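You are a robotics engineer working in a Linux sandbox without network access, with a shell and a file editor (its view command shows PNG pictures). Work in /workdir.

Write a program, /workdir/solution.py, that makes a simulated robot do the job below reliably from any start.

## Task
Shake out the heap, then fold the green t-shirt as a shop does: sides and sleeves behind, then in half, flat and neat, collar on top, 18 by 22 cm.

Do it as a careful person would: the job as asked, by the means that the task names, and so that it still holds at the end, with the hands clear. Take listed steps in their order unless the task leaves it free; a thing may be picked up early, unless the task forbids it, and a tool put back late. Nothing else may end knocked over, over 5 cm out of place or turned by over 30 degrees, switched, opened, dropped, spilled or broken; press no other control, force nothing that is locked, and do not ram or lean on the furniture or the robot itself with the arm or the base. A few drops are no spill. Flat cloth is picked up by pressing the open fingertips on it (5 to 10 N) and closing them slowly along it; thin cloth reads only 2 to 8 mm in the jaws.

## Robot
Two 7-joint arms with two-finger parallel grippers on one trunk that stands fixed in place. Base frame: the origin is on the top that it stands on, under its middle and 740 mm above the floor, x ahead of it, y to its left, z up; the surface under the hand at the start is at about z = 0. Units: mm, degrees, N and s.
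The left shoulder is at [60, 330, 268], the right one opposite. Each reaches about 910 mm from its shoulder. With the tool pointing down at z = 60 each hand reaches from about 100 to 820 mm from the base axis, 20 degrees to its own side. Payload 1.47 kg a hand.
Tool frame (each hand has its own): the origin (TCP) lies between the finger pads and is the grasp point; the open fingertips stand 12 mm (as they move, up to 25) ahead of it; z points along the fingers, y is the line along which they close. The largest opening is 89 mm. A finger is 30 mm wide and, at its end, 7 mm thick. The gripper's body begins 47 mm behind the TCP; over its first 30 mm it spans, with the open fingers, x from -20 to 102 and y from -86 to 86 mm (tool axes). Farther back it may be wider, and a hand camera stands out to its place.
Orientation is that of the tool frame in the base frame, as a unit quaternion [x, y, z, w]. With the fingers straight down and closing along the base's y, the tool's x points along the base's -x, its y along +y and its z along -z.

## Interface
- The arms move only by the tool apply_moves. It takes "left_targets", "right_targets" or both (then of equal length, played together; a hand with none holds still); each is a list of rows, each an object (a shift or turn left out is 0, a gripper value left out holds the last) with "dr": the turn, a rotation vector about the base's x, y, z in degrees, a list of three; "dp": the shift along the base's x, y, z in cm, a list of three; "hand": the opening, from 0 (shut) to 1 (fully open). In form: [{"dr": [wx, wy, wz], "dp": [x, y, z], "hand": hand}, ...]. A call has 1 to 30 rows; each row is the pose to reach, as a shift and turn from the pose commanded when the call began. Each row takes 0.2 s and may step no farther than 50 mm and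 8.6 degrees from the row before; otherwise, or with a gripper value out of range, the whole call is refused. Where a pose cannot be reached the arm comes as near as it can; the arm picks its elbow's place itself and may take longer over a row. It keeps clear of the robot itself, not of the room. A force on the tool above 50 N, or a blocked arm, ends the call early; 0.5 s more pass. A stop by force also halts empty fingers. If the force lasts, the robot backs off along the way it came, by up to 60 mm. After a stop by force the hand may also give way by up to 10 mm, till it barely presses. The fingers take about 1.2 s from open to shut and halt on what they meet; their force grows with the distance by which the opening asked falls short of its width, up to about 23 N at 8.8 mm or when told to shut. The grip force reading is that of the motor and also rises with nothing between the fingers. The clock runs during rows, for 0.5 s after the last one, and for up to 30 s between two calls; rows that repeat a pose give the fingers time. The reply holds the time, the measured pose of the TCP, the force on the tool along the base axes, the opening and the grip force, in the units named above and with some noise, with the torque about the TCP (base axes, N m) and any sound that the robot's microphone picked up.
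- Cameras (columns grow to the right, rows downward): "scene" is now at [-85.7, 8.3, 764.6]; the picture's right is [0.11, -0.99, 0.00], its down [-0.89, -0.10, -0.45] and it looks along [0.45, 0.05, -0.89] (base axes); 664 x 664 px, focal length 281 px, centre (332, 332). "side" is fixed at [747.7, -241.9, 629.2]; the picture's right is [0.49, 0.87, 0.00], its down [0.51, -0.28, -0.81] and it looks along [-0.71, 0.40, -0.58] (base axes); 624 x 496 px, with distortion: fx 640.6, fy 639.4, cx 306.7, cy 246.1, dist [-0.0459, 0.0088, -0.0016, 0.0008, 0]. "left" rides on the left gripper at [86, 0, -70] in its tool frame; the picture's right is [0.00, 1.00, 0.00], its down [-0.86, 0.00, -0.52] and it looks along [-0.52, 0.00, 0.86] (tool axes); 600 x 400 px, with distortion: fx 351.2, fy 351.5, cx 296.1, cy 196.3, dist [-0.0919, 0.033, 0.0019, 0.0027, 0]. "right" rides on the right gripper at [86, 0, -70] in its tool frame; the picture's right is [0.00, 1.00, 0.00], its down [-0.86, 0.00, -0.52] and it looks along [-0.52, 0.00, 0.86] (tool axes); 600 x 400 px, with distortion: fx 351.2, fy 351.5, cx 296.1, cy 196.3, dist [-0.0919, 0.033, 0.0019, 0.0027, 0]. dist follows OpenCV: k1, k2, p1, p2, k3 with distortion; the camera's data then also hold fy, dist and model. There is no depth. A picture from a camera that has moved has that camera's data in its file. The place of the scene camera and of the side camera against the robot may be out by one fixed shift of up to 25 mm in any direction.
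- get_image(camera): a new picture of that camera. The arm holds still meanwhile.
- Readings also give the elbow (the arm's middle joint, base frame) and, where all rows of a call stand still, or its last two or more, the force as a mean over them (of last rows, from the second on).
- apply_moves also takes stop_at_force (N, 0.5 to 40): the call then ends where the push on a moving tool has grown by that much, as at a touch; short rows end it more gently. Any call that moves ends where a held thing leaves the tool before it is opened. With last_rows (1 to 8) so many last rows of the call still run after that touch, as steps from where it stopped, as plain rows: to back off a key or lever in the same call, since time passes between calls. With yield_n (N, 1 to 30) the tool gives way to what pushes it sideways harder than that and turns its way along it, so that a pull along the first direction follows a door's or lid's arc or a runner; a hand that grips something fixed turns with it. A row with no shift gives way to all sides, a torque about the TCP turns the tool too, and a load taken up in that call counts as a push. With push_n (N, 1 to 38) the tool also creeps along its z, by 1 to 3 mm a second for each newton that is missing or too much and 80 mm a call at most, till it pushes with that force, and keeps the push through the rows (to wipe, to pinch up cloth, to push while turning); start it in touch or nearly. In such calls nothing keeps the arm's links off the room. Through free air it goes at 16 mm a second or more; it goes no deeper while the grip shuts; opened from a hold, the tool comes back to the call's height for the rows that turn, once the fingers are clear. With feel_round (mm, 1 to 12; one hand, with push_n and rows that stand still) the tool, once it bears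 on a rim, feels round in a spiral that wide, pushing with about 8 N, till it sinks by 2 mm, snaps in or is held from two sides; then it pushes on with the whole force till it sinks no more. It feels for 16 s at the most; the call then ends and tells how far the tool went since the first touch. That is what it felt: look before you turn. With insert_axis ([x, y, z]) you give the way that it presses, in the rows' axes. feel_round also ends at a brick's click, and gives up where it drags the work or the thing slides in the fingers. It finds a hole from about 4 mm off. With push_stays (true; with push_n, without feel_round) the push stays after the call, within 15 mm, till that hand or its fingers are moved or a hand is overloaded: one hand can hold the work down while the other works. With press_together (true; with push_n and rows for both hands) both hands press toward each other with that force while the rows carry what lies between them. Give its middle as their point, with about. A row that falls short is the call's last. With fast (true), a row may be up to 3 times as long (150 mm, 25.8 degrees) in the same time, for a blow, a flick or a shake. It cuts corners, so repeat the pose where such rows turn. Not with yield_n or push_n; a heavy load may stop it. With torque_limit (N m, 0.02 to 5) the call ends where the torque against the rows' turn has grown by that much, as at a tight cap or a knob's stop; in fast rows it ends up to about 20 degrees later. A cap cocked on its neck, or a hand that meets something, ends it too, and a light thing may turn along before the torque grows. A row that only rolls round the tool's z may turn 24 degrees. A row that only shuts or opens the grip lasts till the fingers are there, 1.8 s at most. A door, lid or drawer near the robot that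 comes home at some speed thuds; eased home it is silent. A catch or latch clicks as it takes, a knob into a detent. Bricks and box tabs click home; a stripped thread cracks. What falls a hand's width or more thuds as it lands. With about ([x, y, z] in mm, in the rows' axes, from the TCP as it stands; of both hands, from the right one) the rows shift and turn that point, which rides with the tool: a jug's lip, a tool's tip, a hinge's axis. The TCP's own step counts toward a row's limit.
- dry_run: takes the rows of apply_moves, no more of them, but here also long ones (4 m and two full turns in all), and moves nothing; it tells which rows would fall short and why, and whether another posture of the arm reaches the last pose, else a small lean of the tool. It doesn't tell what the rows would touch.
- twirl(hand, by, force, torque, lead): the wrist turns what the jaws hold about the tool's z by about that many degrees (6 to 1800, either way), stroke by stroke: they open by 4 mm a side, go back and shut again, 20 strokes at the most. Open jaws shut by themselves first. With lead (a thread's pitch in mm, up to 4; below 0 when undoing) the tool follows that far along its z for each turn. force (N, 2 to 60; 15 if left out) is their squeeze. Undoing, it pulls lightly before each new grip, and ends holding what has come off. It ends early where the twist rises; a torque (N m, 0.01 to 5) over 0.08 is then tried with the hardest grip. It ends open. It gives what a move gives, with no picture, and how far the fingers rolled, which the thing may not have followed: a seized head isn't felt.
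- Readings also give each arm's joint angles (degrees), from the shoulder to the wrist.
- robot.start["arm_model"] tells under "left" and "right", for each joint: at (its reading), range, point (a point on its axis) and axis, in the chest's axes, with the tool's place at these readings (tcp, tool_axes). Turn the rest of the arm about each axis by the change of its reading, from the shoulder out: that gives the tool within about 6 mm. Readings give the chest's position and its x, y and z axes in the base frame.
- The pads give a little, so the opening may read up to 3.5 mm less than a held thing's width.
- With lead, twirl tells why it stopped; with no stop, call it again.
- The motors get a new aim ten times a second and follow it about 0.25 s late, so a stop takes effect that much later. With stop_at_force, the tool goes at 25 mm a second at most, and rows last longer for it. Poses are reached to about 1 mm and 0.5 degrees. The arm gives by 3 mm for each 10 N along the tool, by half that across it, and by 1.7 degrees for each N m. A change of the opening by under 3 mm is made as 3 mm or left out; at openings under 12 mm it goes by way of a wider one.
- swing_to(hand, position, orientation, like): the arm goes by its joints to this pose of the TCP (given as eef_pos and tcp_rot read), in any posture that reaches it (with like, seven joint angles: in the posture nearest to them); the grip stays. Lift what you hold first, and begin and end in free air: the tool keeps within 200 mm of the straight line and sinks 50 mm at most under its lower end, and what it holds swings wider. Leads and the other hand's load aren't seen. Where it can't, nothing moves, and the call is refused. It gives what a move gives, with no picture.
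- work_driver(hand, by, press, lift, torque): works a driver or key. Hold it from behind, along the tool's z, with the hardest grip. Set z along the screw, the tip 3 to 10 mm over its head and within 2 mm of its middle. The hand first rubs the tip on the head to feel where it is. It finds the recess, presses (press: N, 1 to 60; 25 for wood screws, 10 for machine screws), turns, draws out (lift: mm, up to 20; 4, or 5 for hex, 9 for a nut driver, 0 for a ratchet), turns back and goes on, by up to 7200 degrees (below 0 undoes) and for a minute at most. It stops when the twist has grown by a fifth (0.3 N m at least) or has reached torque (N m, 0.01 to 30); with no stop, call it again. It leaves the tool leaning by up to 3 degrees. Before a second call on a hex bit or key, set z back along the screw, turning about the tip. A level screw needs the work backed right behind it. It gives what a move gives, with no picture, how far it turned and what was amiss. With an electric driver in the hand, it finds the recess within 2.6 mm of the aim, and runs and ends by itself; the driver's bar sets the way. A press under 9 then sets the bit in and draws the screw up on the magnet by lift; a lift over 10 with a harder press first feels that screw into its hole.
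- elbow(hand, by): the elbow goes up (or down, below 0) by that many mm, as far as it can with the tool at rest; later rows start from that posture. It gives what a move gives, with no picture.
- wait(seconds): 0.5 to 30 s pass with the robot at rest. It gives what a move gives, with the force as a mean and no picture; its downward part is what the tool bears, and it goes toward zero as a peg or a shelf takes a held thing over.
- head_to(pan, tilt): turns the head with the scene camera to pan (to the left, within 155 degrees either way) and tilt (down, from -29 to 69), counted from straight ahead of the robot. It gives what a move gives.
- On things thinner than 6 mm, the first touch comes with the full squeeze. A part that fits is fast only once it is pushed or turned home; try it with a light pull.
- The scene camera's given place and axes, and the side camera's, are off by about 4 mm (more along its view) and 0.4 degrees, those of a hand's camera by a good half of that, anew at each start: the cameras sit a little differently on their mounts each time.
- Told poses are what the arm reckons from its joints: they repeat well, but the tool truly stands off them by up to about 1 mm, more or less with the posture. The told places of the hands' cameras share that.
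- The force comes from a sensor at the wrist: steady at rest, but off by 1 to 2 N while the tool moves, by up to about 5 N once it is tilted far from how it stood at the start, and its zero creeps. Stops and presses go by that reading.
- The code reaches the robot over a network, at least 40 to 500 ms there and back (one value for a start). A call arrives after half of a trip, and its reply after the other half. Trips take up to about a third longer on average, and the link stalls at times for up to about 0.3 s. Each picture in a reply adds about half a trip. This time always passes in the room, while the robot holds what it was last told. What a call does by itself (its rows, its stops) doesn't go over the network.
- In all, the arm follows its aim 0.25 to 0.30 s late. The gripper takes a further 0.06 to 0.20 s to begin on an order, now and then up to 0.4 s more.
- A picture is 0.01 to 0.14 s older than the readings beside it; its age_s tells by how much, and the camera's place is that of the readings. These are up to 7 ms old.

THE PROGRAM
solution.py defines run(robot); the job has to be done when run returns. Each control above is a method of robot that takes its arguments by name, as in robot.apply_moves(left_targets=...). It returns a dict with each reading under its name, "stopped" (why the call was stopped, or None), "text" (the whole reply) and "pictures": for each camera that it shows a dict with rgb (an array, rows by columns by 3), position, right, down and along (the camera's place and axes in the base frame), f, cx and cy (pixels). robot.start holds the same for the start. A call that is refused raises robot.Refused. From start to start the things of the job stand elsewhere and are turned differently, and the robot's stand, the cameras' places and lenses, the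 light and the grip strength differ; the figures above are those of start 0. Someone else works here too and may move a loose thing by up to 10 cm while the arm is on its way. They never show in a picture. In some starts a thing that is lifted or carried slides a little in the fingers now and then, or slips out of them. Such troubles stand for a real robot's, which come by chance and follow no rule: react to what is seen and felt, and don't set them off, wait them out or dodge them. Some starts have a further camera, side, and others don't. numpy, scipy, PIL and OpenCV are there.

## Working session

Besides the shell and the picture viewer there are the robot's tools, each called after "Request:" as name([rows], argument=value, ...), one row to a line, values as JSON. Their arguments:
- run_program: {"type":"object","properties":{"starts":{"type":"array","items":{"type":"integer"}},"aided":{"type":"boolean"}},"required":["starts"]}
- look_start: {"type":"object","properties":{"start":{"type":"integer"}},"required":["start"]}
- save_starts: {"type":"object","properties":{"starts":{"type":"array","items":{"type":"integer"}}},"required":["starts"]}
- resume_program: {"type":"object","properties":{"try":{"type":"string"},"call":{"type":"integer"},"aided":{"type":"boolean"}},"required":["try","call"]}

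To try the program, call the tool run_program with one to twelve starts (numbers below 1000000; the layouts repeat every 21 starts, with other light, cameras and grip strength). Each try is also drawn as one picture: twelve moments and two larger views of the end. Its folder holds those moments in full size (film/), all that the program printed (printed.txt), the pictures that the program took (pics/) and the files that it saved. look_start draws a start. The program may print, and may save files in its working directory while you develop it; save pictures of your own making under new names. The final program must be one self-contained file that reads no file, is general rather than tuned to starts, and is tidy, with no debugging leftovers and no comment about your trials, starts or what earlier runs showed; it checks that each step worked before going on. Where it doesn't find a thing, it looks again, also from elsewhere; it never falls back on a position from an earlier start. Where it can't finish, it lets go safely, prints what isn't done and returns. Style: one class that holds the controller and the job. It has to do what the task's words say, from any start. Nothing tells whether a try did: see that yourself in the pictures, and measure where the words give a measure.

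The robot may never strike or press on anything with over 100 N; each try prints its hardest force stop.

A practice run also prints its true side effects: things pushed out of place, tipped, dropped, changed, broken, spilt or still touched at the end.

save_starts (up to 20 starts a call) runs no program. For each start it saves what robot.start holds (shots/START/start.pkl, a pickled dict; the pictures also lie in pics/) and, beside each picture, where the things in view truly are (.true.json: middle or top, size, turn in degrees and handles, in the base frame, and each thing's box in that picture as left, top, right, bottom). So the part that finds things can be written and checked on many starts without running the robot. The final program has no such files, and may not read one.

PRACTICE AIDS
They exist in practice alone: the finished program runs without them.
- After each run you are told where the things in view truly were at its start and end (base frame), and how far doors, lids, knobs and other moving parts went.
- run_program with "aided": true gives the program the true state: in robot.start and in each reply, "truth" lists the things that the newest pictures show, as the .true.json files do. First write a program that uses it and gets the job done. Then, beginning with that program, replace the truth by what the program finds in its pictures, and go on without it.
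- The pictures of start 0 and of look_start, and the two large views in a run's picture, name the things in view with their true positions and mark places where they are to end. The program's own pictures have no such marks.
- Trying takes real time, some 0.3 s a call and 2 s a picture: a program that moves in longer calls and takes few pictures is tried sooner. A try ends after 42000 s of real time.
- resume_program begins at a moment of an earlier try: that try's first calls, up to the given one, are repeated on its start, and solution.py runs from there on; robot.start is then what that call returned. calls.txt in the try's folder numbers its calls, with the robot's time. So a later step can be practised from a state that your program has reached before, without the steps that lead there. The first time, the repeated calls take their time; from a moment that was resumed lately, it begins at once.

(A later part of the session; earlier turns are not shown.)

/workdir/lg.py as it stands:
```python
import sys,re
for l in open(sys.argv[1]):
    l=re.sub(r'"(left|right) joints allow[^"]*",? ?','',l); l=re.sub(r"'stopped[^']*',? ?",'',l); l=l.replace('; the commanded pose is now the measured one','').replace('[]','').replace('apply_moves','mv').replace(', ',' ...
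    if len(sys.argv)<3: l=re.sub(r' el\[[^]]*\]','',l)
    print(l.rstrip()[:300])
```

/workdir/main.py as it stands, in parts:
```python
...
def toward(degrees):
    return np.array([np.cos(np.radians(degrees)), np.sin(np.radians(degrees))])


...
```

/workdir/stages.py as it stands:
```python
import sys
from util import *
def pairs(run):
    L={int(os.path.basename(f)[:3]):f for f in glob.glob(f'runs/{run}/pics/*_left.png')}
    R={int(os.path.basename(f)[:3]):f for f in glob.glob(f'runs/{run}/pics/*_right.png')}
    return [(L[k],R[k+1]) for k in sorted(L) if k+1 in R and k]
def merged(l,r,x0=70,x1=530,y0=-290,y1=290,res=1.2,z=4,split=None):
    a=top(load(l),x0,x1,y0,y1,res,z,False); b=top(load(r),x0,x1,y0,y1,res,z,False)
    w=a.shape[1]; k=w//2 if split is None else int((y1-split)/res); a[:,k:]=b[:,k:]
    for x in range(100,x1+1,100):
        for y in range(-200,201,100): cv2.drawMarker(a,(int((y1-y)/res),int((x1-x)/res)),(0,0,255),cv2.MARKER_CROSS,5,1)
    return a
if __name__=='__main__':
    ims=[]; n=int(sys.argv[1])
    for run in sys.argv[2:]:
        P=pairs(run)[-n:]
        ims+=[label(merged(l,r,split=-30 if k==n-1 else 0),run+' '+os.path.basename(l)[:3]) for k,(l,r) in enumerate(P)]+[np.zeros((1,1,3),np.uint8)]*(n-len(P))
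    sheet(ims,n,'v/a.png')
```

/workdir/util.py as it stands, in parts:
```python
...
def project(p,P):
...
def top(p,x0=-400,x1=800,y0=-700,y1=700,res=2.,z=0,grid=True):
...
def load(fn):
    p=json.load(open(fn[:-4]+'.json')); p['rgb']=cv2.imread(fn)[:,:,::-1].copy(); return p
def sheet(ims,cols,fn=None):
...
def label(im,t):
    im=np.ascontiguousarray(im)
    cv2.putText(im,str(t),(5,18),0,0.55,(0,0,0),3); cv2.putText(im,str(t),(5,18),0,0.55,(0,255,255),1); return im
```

View /workdir/v/a.png

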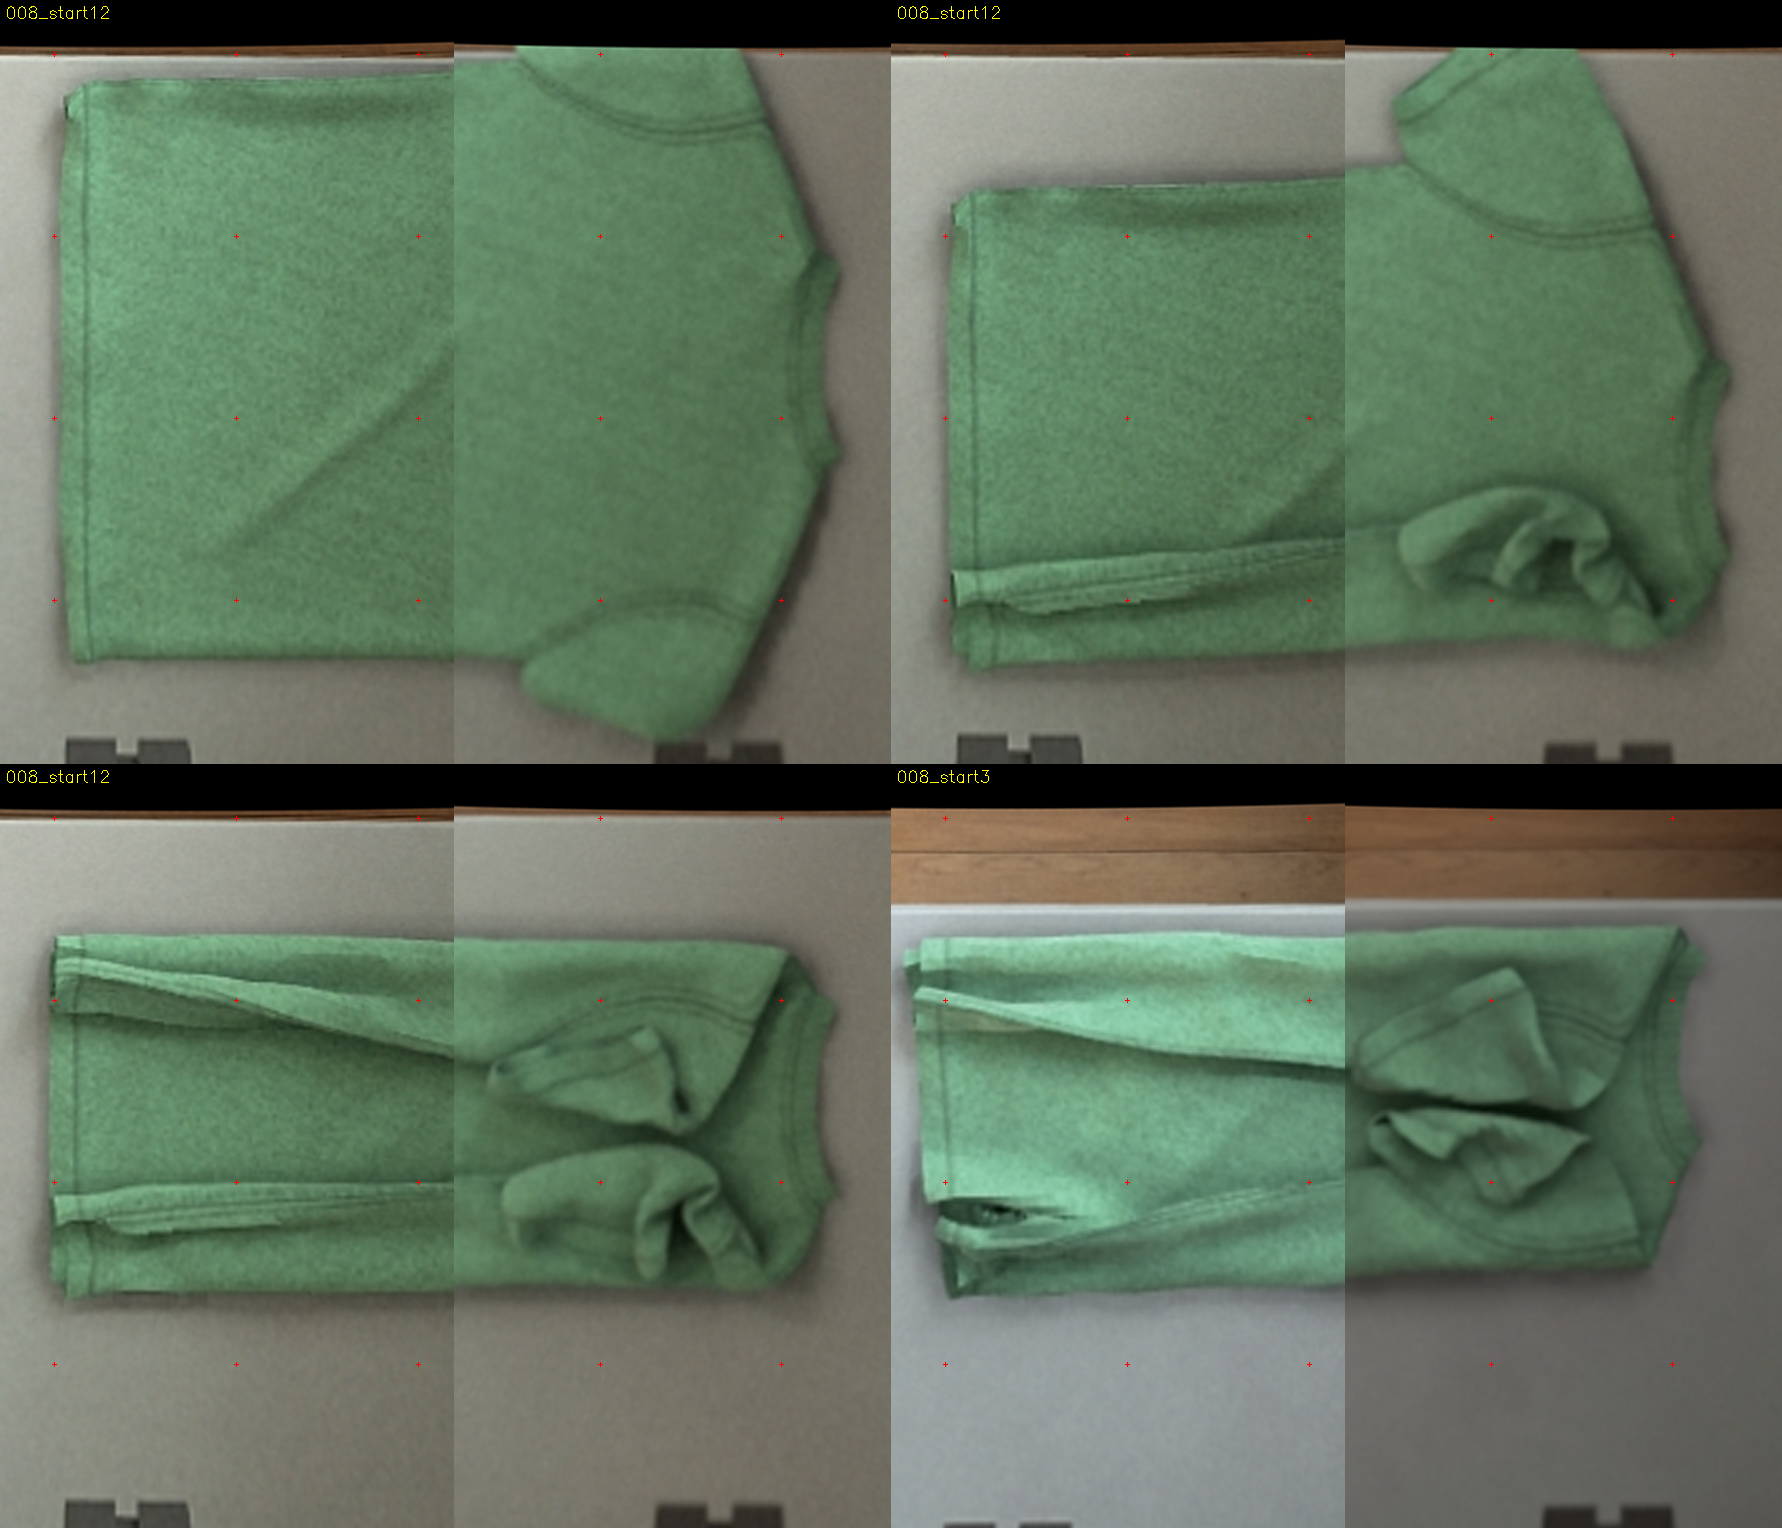

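View /workdir/v/b.png

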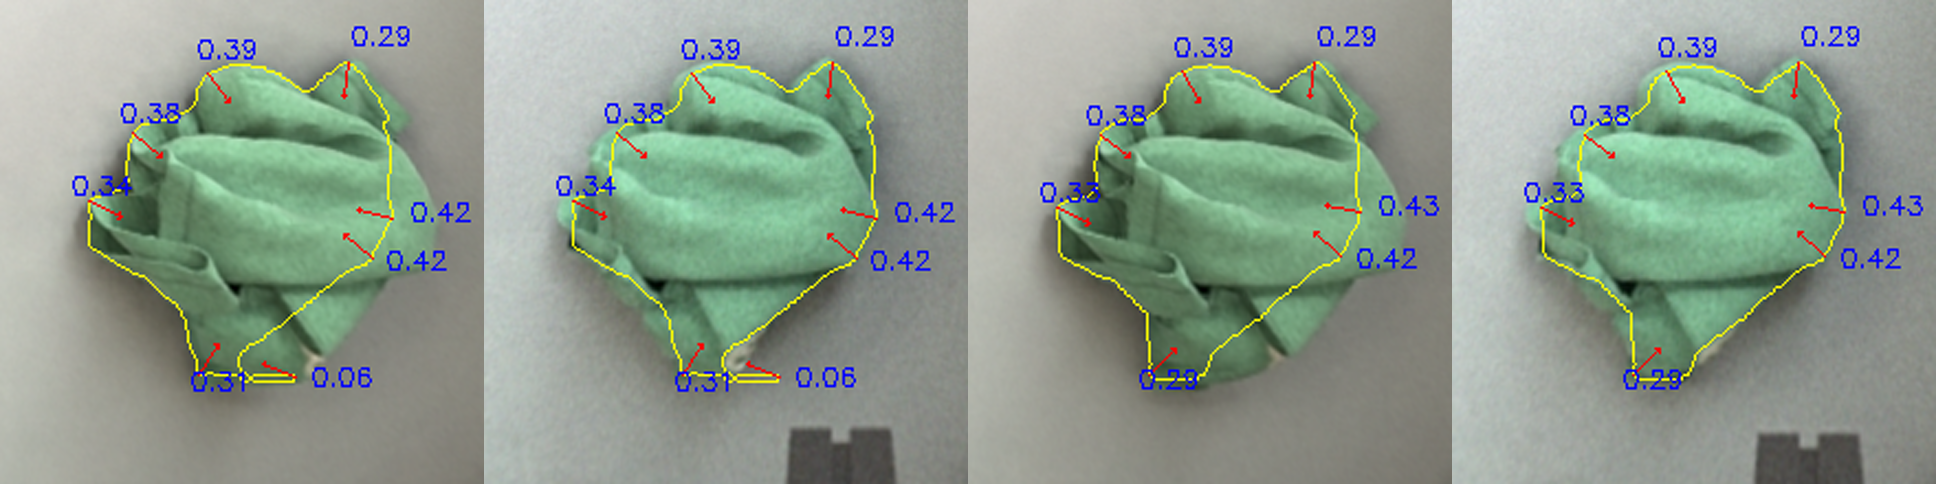

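```bash
cd /workdir && for s in 0 3 12 14 9; do echo "== $s"; python3 lg.py runs/008_start$s/log.txt | awk '/pinch|held|hem|hanging/{print substr($0,1,120)} /stopped|force|push/{print substr($0,1,170)}' | sed 's/\.0//g; s/array//g' | head -42 | grep -v "hem None"; done; python3 lg.py runs/008_start0/log.txt | sed -n 9,42p | grep -v truth| cut -c1-220
```

```text
== 0
   pinch {'left': [195,42,0,-90,-0,-0,38]}
   hanging depth 405 at -45 print 207
   pinch {'right': [329,-132,0,-6,0,-0,38]}
call           apply real 71 t 50.8 stopped in row 6 (left hand): the force on the tool changed by as much as was asked; the commanded pose now li  l [400,201,490,0,0,0] 
   hanging depth 237 at 219 print 180
   held {'left': set(),'right': {0}} low 1 span 387
   pinch {'left': [257,-85,0,-72,0,-0,38]}
call           apply real 39 t 82.2 stopped in row 4 (left hand): the force on the tool changed by as much as was asked; the commanded pose now li  l [400,143,490,-60,0,0
   hanging depth 420 at 207 print 6327
   held {'left': {1},'right': {0}} low 2 span 270
   hanging depth 372 at 33 print 7668
   pinch {'left': [181,206,0,-86,1,-18,38],'right': [159,-52,0,94,-0,0,38]}
   pinch {'left': [404,205,0,-88,0,-0,38],'right': [466,-94,0,92,-0,0,38]}
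   pinch {'left': [366,-155,3,-2,8,-0,38],'right': [232,-109,3,178,8,-0,38]}
== 3
   pinch {'right': [311,-53,0,88,0,0,38]}
   hanging depth 465 at 117 print 180
   pinch {'left': [374,174,0,-11,0,-0,38]}
call           apply real 62 t 56.8 stopped in row 7 (left hand): the force on the tool changed by as much as was asked; the commanded pose now li  l [399,225,490,-11,0,0
   hanging depth 165 at -57 print 207
   held {'left': {1,2},'right': {3}} low 0 span 435
   pinch {'left': [316,-44,0,-82,0,-0,38]}
call           apply real 27 t 93.9 stopped in row 2 (right hand): the force on the tool changed by as much as was asked; the commanded pose now l  l [399,123,490,-60,0,0
   hanging depth 441 at -60 print 198
   held {'left': set(),'right': {3}} low 1 span 231
   pinch {'left': [221,-50,0,-53,0,-0,38]}
call           apply real 100 t 130 stopped in row 13 (left hand): the force on the tool changed by as much as was asked; the commanded pose now l  l [400,227,490,-53,0
   hanging depth 303 at 15 print 2574
   held {'left': {1},'right': {3}} low 2 span 437
   pinch {'left': [236,90,0,49,-0,-0,38]}
call           apply real 72 t 163.2 stopped in row 9 (left hand): the force on the tool changed by as much as was asked; the commanded pose now li  l [401,228,489,0,0,0]
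   hanging depth 309 at 63 print 567
   held {'left': {2},'right': {3}} low 1 span 439
   hem (([232.        , 97.75440072]),([ 307.66042559,-187.66042559]),([0.96661348,0.25623892]))
   hem (([ 309.19595949,-187.19595949]),([234., 92.]),([0.9655916 ,0.26006317]))
   pinch {'left': [253,79,0,-75,0,-0,38],'right': [319,-166,0,105,-0,0,38]}
   hanging depth 423 at -54 print 11682
   pinch {'left': [171,186,0,-88,1,-15,38],'right': [131,-120,0,92,-0,3,38]}
   pinch {'left': [374,195,0,-89,0,-0,38],'right': [432,-89,0,91,-0,0,38]}
   pinch {'left': [414,-195,3,1,8,0,38],'right': [278,-179,3,181,8,0,38]}
== 12
   pinch {'right': [212,-4,0,38,0,0,38]}
   hanging depth 558 at 90 print 675
   pinch {'left': [301,48,0,30,0,0,38]}
call           apply real 86 t 51.8 stopped in row 9 (left hand): the force on the tool changed by as much as was asked; the commanded pose now li  l [399,186,490,0,0,0] 
   hanging depth 312 at 114 print 405
   held {'left': {0},'right': set()} low 1 span 356
   hem (([230.        , 96.73924882]),([474.49451609,212.        ]),([ 0.42641636,-0.904527  ]))
   pinch {'left': [243,86,0,-106,-0,-0,38]}
   hanging depth 609 at -42 print 171
   pinch {'right': [252,-85,0,-50,-0,0,38]}
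   hanging depth 270 at 87 print 1341
   held {'left': {1},'right': {3}} low 2 span 464
   pinch {'left': [235,122,0,46,-0,-0,38]}
call           apply real 53 t 163.2 stopped in row 7 (right hand): the force on the tool changed by as much as was asked; the commanded pose now l  l [400,235,490,0,0,0]
   hanging depth 300 at 138 print 189
   held {'left': {2},'right': {3}} low 0 span 453
   hem (([212.65119087,164.65119087]),([ 223.11269837,-147.11269837]),([0.99943748,03353699]))
   hem (([213.33748237,157.33748237]),([ 223.33452378,-147.33452378]),([0.99946211,03279482]))
   pinch {'left': [229,140,0,-88,0,-0,38],'right': [238,-129,0,92,-0,0,38]}
   hanging depth 414 at -21 print 12438
   pinch {'left': [184,171,0,-88,0,-9,38],'right': [139,-152,0,92,-0,10,38]}
   pinch {'left': [404,175,0,-90,-0,-0,38],'right': [474,-117,0,90,0,0,38]}
   pinch {'left': [406,-207,3,0,8,0,38],'right': [270,-199,3,180,8,0,38]}
== 14
   pinch {'left': [340,68,0,-48,0,-0,38]}
   hanging depth 504 at -36 print 2817
   pinch {'right': [314,-104,0,6,0,0,38]}
call           apply real 80 t 52.7 stopped in row 9 (left hand): the force on the tool changed by as much as was asked; the commanded pose now li  l [400,215,489,0,0,0] 
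   hanging depth 201 at -129 print 594
   held {'left': set(),'right': {0,1}} low 3 span 414
   pinch {'left': [283,14,0,-67,0,-0,38]}
call           apply real 64 t 85 stopped in row 8 (left hand): the force on the tool changed by as much as was asked; the commanded pose now li  l [400,184,491,-60,0,0
   hanging depth 273 at 108 print 180
   held {'left': {3},'right': {0,1}} low 2 span 351
   pinch {'right': [226,89,0,67,0,0,38]}
call           apply real 47 t 120.3 stopped in row 6 (left hand): the force on the tool changed by as much as was asked; the commanded pose now li  l [400,161,490,0,0,0]
   hanging depth 408 at -69 print 981
   held {'left': {3},'right': set()} low 1 span 307
   pinch {'right': [200,-89,0,93,-0,0,38]}
   hanging depth 261 at -108 print 72
   held {'left': {3},'right': {1}} low 2 span 464
   pinch {'right': [221,-118,0,127,-0,0,38]}
call           apply real 75 t 187.1 stopped in row 7 (right hand): the force on the tool changed by as much as was asked; the commanded pose now l  l [400,231,489,0,0,0]
   hanging depth 270 at -144 print 45
   held {'left': {3},'right': {2}} low 1 span 447
   hem (([243.62175362,137.62175362]),([ 235.89949494,-183.89949494]),([ 0.9997117 ,-02401096]))
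   hem (([243.18167414,137.18167414]),([ 228.12132034,-164.12132034]),([ 0.99875313,-04992176]))
   pinch {'left': [257,118,0,-93,-0,-0,38],'right': [244,-147,0,87,0,0,38]}
   hanging depth 378 at -21 print 270
   pinch {'left': [181,166,0,-86,1,-8,38],'right': [133,-143,0,94,-1,9,38]}
   pinch {'left': [405,180,0,-86,0,-0,38],'right': [480,-73,0,94,-0,0,38]}
   pinch {'left': [401,-175,3,2,8,0,38],'right': [264,-169,3,182,8,0,38]}
== 9
   pinch {'left': [272,60,0,-64,0,-0,38]}
   hanging depth 564 at -132 print 558
   pinch {'right': [287,-86,0,13,0,0,38]}
call           apply real 98 t 57.4 stopped in row 11 (left hand): the force on the tool changed by as much as was asked; the commanded pose now l  l [400,229,490,0,0,0] 
   hanging depth 291 at -87 print 1548
   held {'left': set(),'right': set()} low 3 span 441
   pinch {'left': [255,-72,0,-75,0,-0,38]}
call           apply real 44 t 90 stopped in row 5 (right hand): the force on the tool changed by as much as was asked; the commanded pose now l  l [400,152,491,-60,0,0
   hanging depth 477 at -21 print 117
   held {'left': set(),'right': set()} low 3 span 288
   pinch {'right': [242,12,0,81,0,0,38]}
call           apply real 79 t 124.7 stopped in row 10 (left hand): the force on the tool changed by as much as was asked; the commanded pose now l  l [400,203,490,0,0,0]
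   hanging depth 387 at -24 print 11754
   held {'left': set(),'right': {3}} low 2 span 389
   pinch {'left': [262,-18,0,-122,-0,-0,38]}
call           apply real 77 t 161 stopped in row 11 (left hand): the force on the tool changed by as much as was asked; the commanded pose now l  l [400,211,489,-60,0,
   hanging depth 348 at 93 print 243
   held {'left': {2},'right': {3}} low 0 span 406
   hem (([223.17810281,149.17810281]),([ 234.40202025,-162.        ]),([0.99935014,03604567]))
   hem (([222.59231637,146.59231637]),([ 233.57716447,-161.57716447]),([0.9993653 ,03562285]))
   pinch {'left': [238,129,0,-88,0,-0,38],'right': [248,-143,0,92,-0,0,38]}
   hanging depth 387 at -3 print 9675
   pinch {'left': [183,170,0,-93,-1,-10,38],'right': [120,-91,0,87,0,0,38]}
   pinch {'left': [429,180,0,-93,-0,-0,38],'right': [480,-123,0,87,0,0,38]}
   pinch {'left': [390,-179,3,0,8,0,38],'right': [254,-187,3,180,8,0,38]}
call           apply real 8 t 16.3   l [195,42,85,-90,0,0] F[0.3,0.0,0.7] w38.5 r [450,-310,330,0,0,0] F[-0.1,0.0,-0.3] w0.0
call           apply real 50 t 18.6   l [197,40,5,-90,0,0] F[1.1,1.0,8.7] w38.8 r [450,-310,330,0,0,0] F[0.0,0.1,-0.2] w0.0
call           apply real 130 t 22.4   l [196,39,6,-90,0,0] F[1.4,-0.1,6.4] w3.1 r [450,-310,330,0,0,0] F[-0.1,-0.1,-0.3] w0.0
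call           apply real 87 t 25.8   l [330,-70,590,0,-5,35] F[-0.4,0.3,-0.3] w3.1 r [450,-310,330,0,0,0] F[0.1,0.0,-0.4] w0.0
call           apply real 89 t 29.9   l [330,-70,590,0,-5,35] F[-0.4,0.3,-0.3] w3.1 r [450,-310,330,0,0,0] F[0.0,-0.1,-0.1] w0.0
   hanging depth 405.0 at -45.0 print 207.0
call           apply real 109 t 35.0   l [319,230,60,0,0,0] F[-0.3,0.1,0.0] w3.1 r [450,-310,330,0,0,0] F[0.1,-0.2,-0.2] w0.0
call           apply real 51 t 37.1   l [319,230,60,0,0,0] F[0.0,-0.3,-0.1] w3.1 r [431,-171,429,0,0,0] F[0.0,-0.1,-0.2] w0.0
   pinch {'right': [329.0,-132.0,0.0,-6.0,0.0,-0.0,38.0]}
call           apply real 52 t 39.5   l [319,230,60,0,0,0] F[-0.1,-0.1,0.0] w3.1 r [330,-132,50,-6,0,0] F[0.2,0.1,-0.1] w38.1
call           apply real 36 t 41.1   l [319,230,60,0,0,0] F[-0.1,0.0,0.0] w3.1 r [330,-132,2,-6,0,0] F[-0.6,-0.7,3.9] w38.5
call           apply real 117 t 45.5   l [319,230,60,0,0,0] F[0.1,-0.4,-0.1] w3.1 r [331,-132,3,-6,0,0] F[0.0,1.1,2.9] w3.1
call           apply real 56 t 47.7   l [399,155,490,0,0,0] F[-0.1,0.1,-0.1] w3.1 r [401,-156,488,0,0,0] F[0.0,0.1,-0.9] w3.1
call           apply real 71 t 50.8 stopped in row 6 (left hand): the force on the tool changed by as much as was asked; the commanded pose now li  l [400,201,490,0,0,0] F[-0.2,-1.6,-0.2] w3.1 r [401,-202,490,0,0,0] F[0.
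call           apply real 22 t 51.8   l [400,193,490,0,0,0] F[-0.3,-0.5,-0.6] w3.1 r [400,-194,490,0,0,0] F[0.1,1.0,-0.7] w3.1
call           apply real 83 t 55.7   l [400,194,490,0,0,0] F[0.1,-0.7,-0.3] w3.1 r [400,-193,491,0,0,0] F[0.3,0.7,-0.5] w3.1
   hanging depth 237.0 at 219.0 print 180.0
   held {'left': set(),'right': {0}} low 1 span 387
call           apply real 56 t 58.6   l [205,193,257,0,31,-12] F[-0.6,-1.0,-1.2] w3.1 r [204,-193,258,0,31,13] F[0.0,0.9,-0.3] w2.8
call           apply real 57 t 61.1   l [451,194,30,0,20,12] F[-0.3,0.0,0.0] w3.1 r [450,-193,31,0,20,-12] F[-0.1,0.6,-0.4] w2.8
call           apply real 57 t 63.9   l [460,204,72,0,20,12] F[0.0,0.5,-0.4] w45.8 r [450,-193,31,0,20,-12] F[0.1,0.2,-0.1] w2.8
call           apply real 41 t 66.0   l [430,170,431,0,0,0] F[-0.1,0.1,-0.2] w0.0 r [449,-193,31,0,20,-12] F[0.2,0.1,0.0] w2.8
   hem None
   pinch {'left': [257.0,-85.0,0.0,-72.0,0.0,-0.0,38.0]}
call           apply real 46 t 68.5   l [258,-85,50,-71,0,0] F[-0.2,0.5,0.1] w38.1 r [449,-193,31,0,20,-12] F[0.1,0.2,-0.1] w2.8
call           apply real 27 t 70.1   l [257,-85,3,-72,0,0] F[0.4,-0.3,2.1] w38.1 r [449,-193,31,0,20,-12] F[0.2,0.2,-0.1] w2.8
call           apply real 151 t 77.6   l [257,-84,3,-72,0,0] F[0.7,0.5,3.4] w2.8 r [449,-193,31,0,20,-12] F[0.1,-0.1,0.0] w2.8
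call           apply real 43 t 80.0   l [400,115,489,-60,0,0] F[0.0,0.2,-0.6] w2.8 r [399,-115,490,0,0,0] F[0.2,0.3,-1.0] w2.8
call           apply real 39 t 82.2 stopped in row 4 (left hand): the force on the tool changed by as much as was asked; the commanded pose now li  l [400,143,490,-60,0,0] F[0.3,-2.2,-0.5] w2.8 r [399,-143,491,0,0,0] F[0
call           apply real 16 t 83.2   l [400,136,490,-60,0,0] F[0.5,-0.4,-0.5] w2.8 r [401,-135,490,0,0,0] F[-0.4,0.4,-0.5] w2.8
```

```bash
cd /workdir && cat > unf.py <<'EOF'
import sys
from util import *
import t_vis as V
def hang(p,x=400,res=2.6):
    Z,Y=np.meshgrid(np.arange(620,0,-res),np.arange(330,-330,-res),indexing='ij')
    uv=project(p,np.stack([np.full_like(Z,x),Y,Z],-1)).astype(np.float32)
    return cv2.remap(np.ascontiguousarray(p['rgb'][:,:,::-1]),uv[...,0],uv[...,1],cv2.INTER_CUBIC)
if __name__=='__main__':
    rows=[]
    for run in sys.argv[2:]:
        ims=[]; fs=sorted(glob.glob(f'runs/{run}/pics/*.png')); fs=[f for f in fs if not os.path.basename(f).startswith('000') and 'side' not in f][2:]
        last=max(k for k,f in enumerate(fs) if 'scene' in f)
        for k,f in enumerate(fs[:last+1]):
            n=os.path.basename(f)[:-4]
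            if 'scene' in f: ims.append(label(hang(load(f)),run[4:]+' '+n[:3]))
            elif 'right' in f and 'left' in fs[k-1] and int(n[:3])-1==int(os.path.basename(fs[k-1])[:3]): continue
            else: ims.append(label(top(load(f),0,560,-300,300,res=2.36,z=3,grid=False),n[:5]))
        rows.append(ims)
    n=int(sys.argv[1]); out=[]
    for r in rows: out+=r+[np.zeros((1,1,3),np.uint8)]*(-len(r)%n)
    sheet(out,n,'v/a.png')
EOF
python3 unf.py 7 008_start0 008_start3 008_start12 008_start14 008_start9
```

```text
(no output)
```

View /workdir/v/a.png

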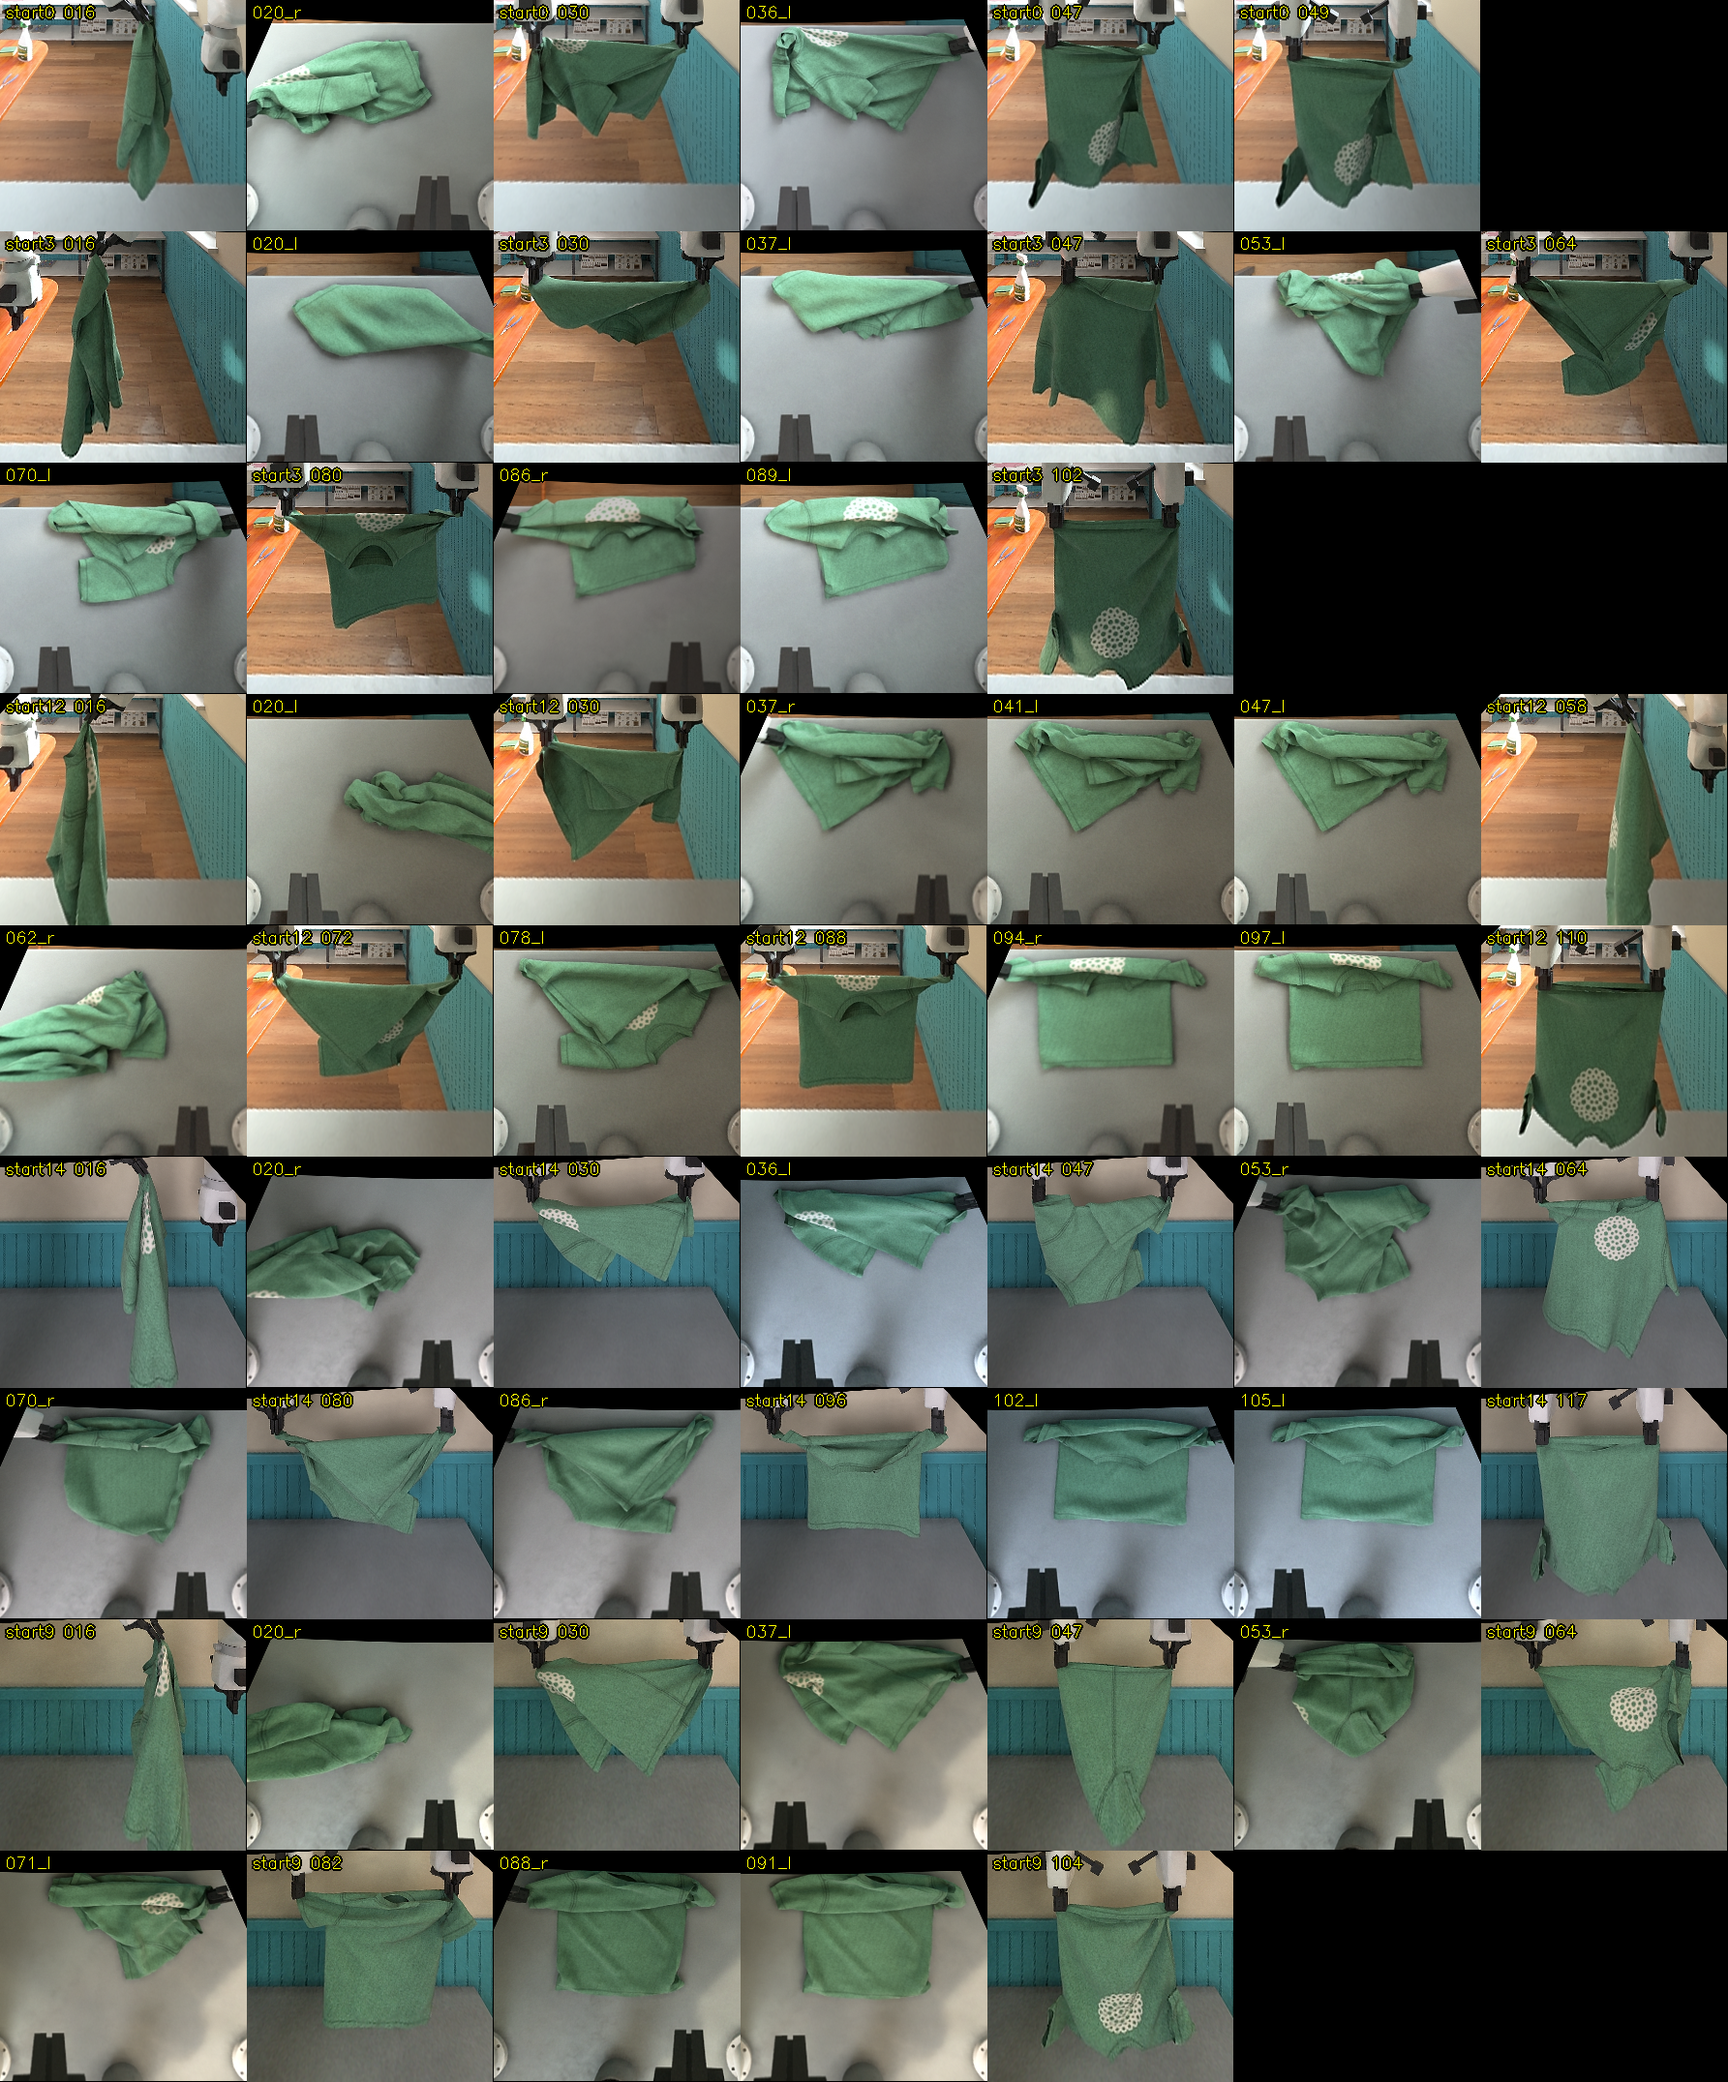

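```bash
cd /workdir && for s in 0 3 12 14 9; do grep truth runs/008_start$s/log.txt | tail -1; done; cat > t_out.py <<'EOF'
from stages import *
import t_vis as V, solution as S
ims=[]
for run,k,o,ang in (('008_start12',-4,(325,193),1.7),('008_start12',-3,(266,197),0),('008_start3',-4,(311,202),2.2),('008_start9',-4,(327,197),-3.1),('008_start9',-3,(295,206),-3.4),('008_start3',-3,(228,209),1.1)):
    l,r=pairs(run)[k]; A=np.array([S.toward(ang),S.toward(ang-90)])
    a,u=np.meshgrid(np.arange(-260,260,0.9),np.arange(450,-20,-0.9)); P=np.array(o)+np.dstack([a,u])@A; P=np.dstack([P,np.full_like(a,4)])
    out=[]
    for f in (l,r):
        p=load(f); uv=project(p,P).astype(np.float32); out.append(cv2.remap(p['rgb'][:,:,::-1].copy(),uv[...,0],uv[...,1],cv2.INTER_CUBIC))
    im=np.where((u<200)[...,None],out[0],out[1]).copy()
    H=np.array([(0,0),(158,0),(158,250),(197,243),(243,332),(140,386),(62,414),(52,428),(0,418)],float); W=np.vstack([H,H[-2:0:-1]*(-1,1)])
    cv2.polylines(im,[np.c_[(W[:,0]+260)/.9,(450-W[:,1])/.9].astype(np.int32)],True,(0,0,255),1); ims.append(label(im,run))
sheet(ims,3,'v/a.png')
EOF
python3 t_out.py
```

```text
   truth side [[208, 210, 5], [406, 217, 15], [326, 175, 5], [235, 53, 45]] [327.0, 147.0, 23.0] 0.31 63.0
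   truth side [[277, 202, 9], [390, 215, 14], [413, 100, 9], [319, 123, 5]] [365.0, 195.0, 7.0] 0.29 37.0
   truth side [[285, 203, 19], [379, 211, 25], [362, 66, 7], [282, 53, 9]] [336.0, 172.0, 12.0] 0.29 47.0
   truth side [[275, 206, 9], [363, 202, 16], [417, 91, 13], [298, 57, 14]] [331.0, 143.0, 12.0] 0.28 52.0
   truth side [[219, 237, 25], [410, 240, 24], [309, 115, 5], [245, 52, 9]] [287.0, 185.0, 10.0] 0.35 43.0
```

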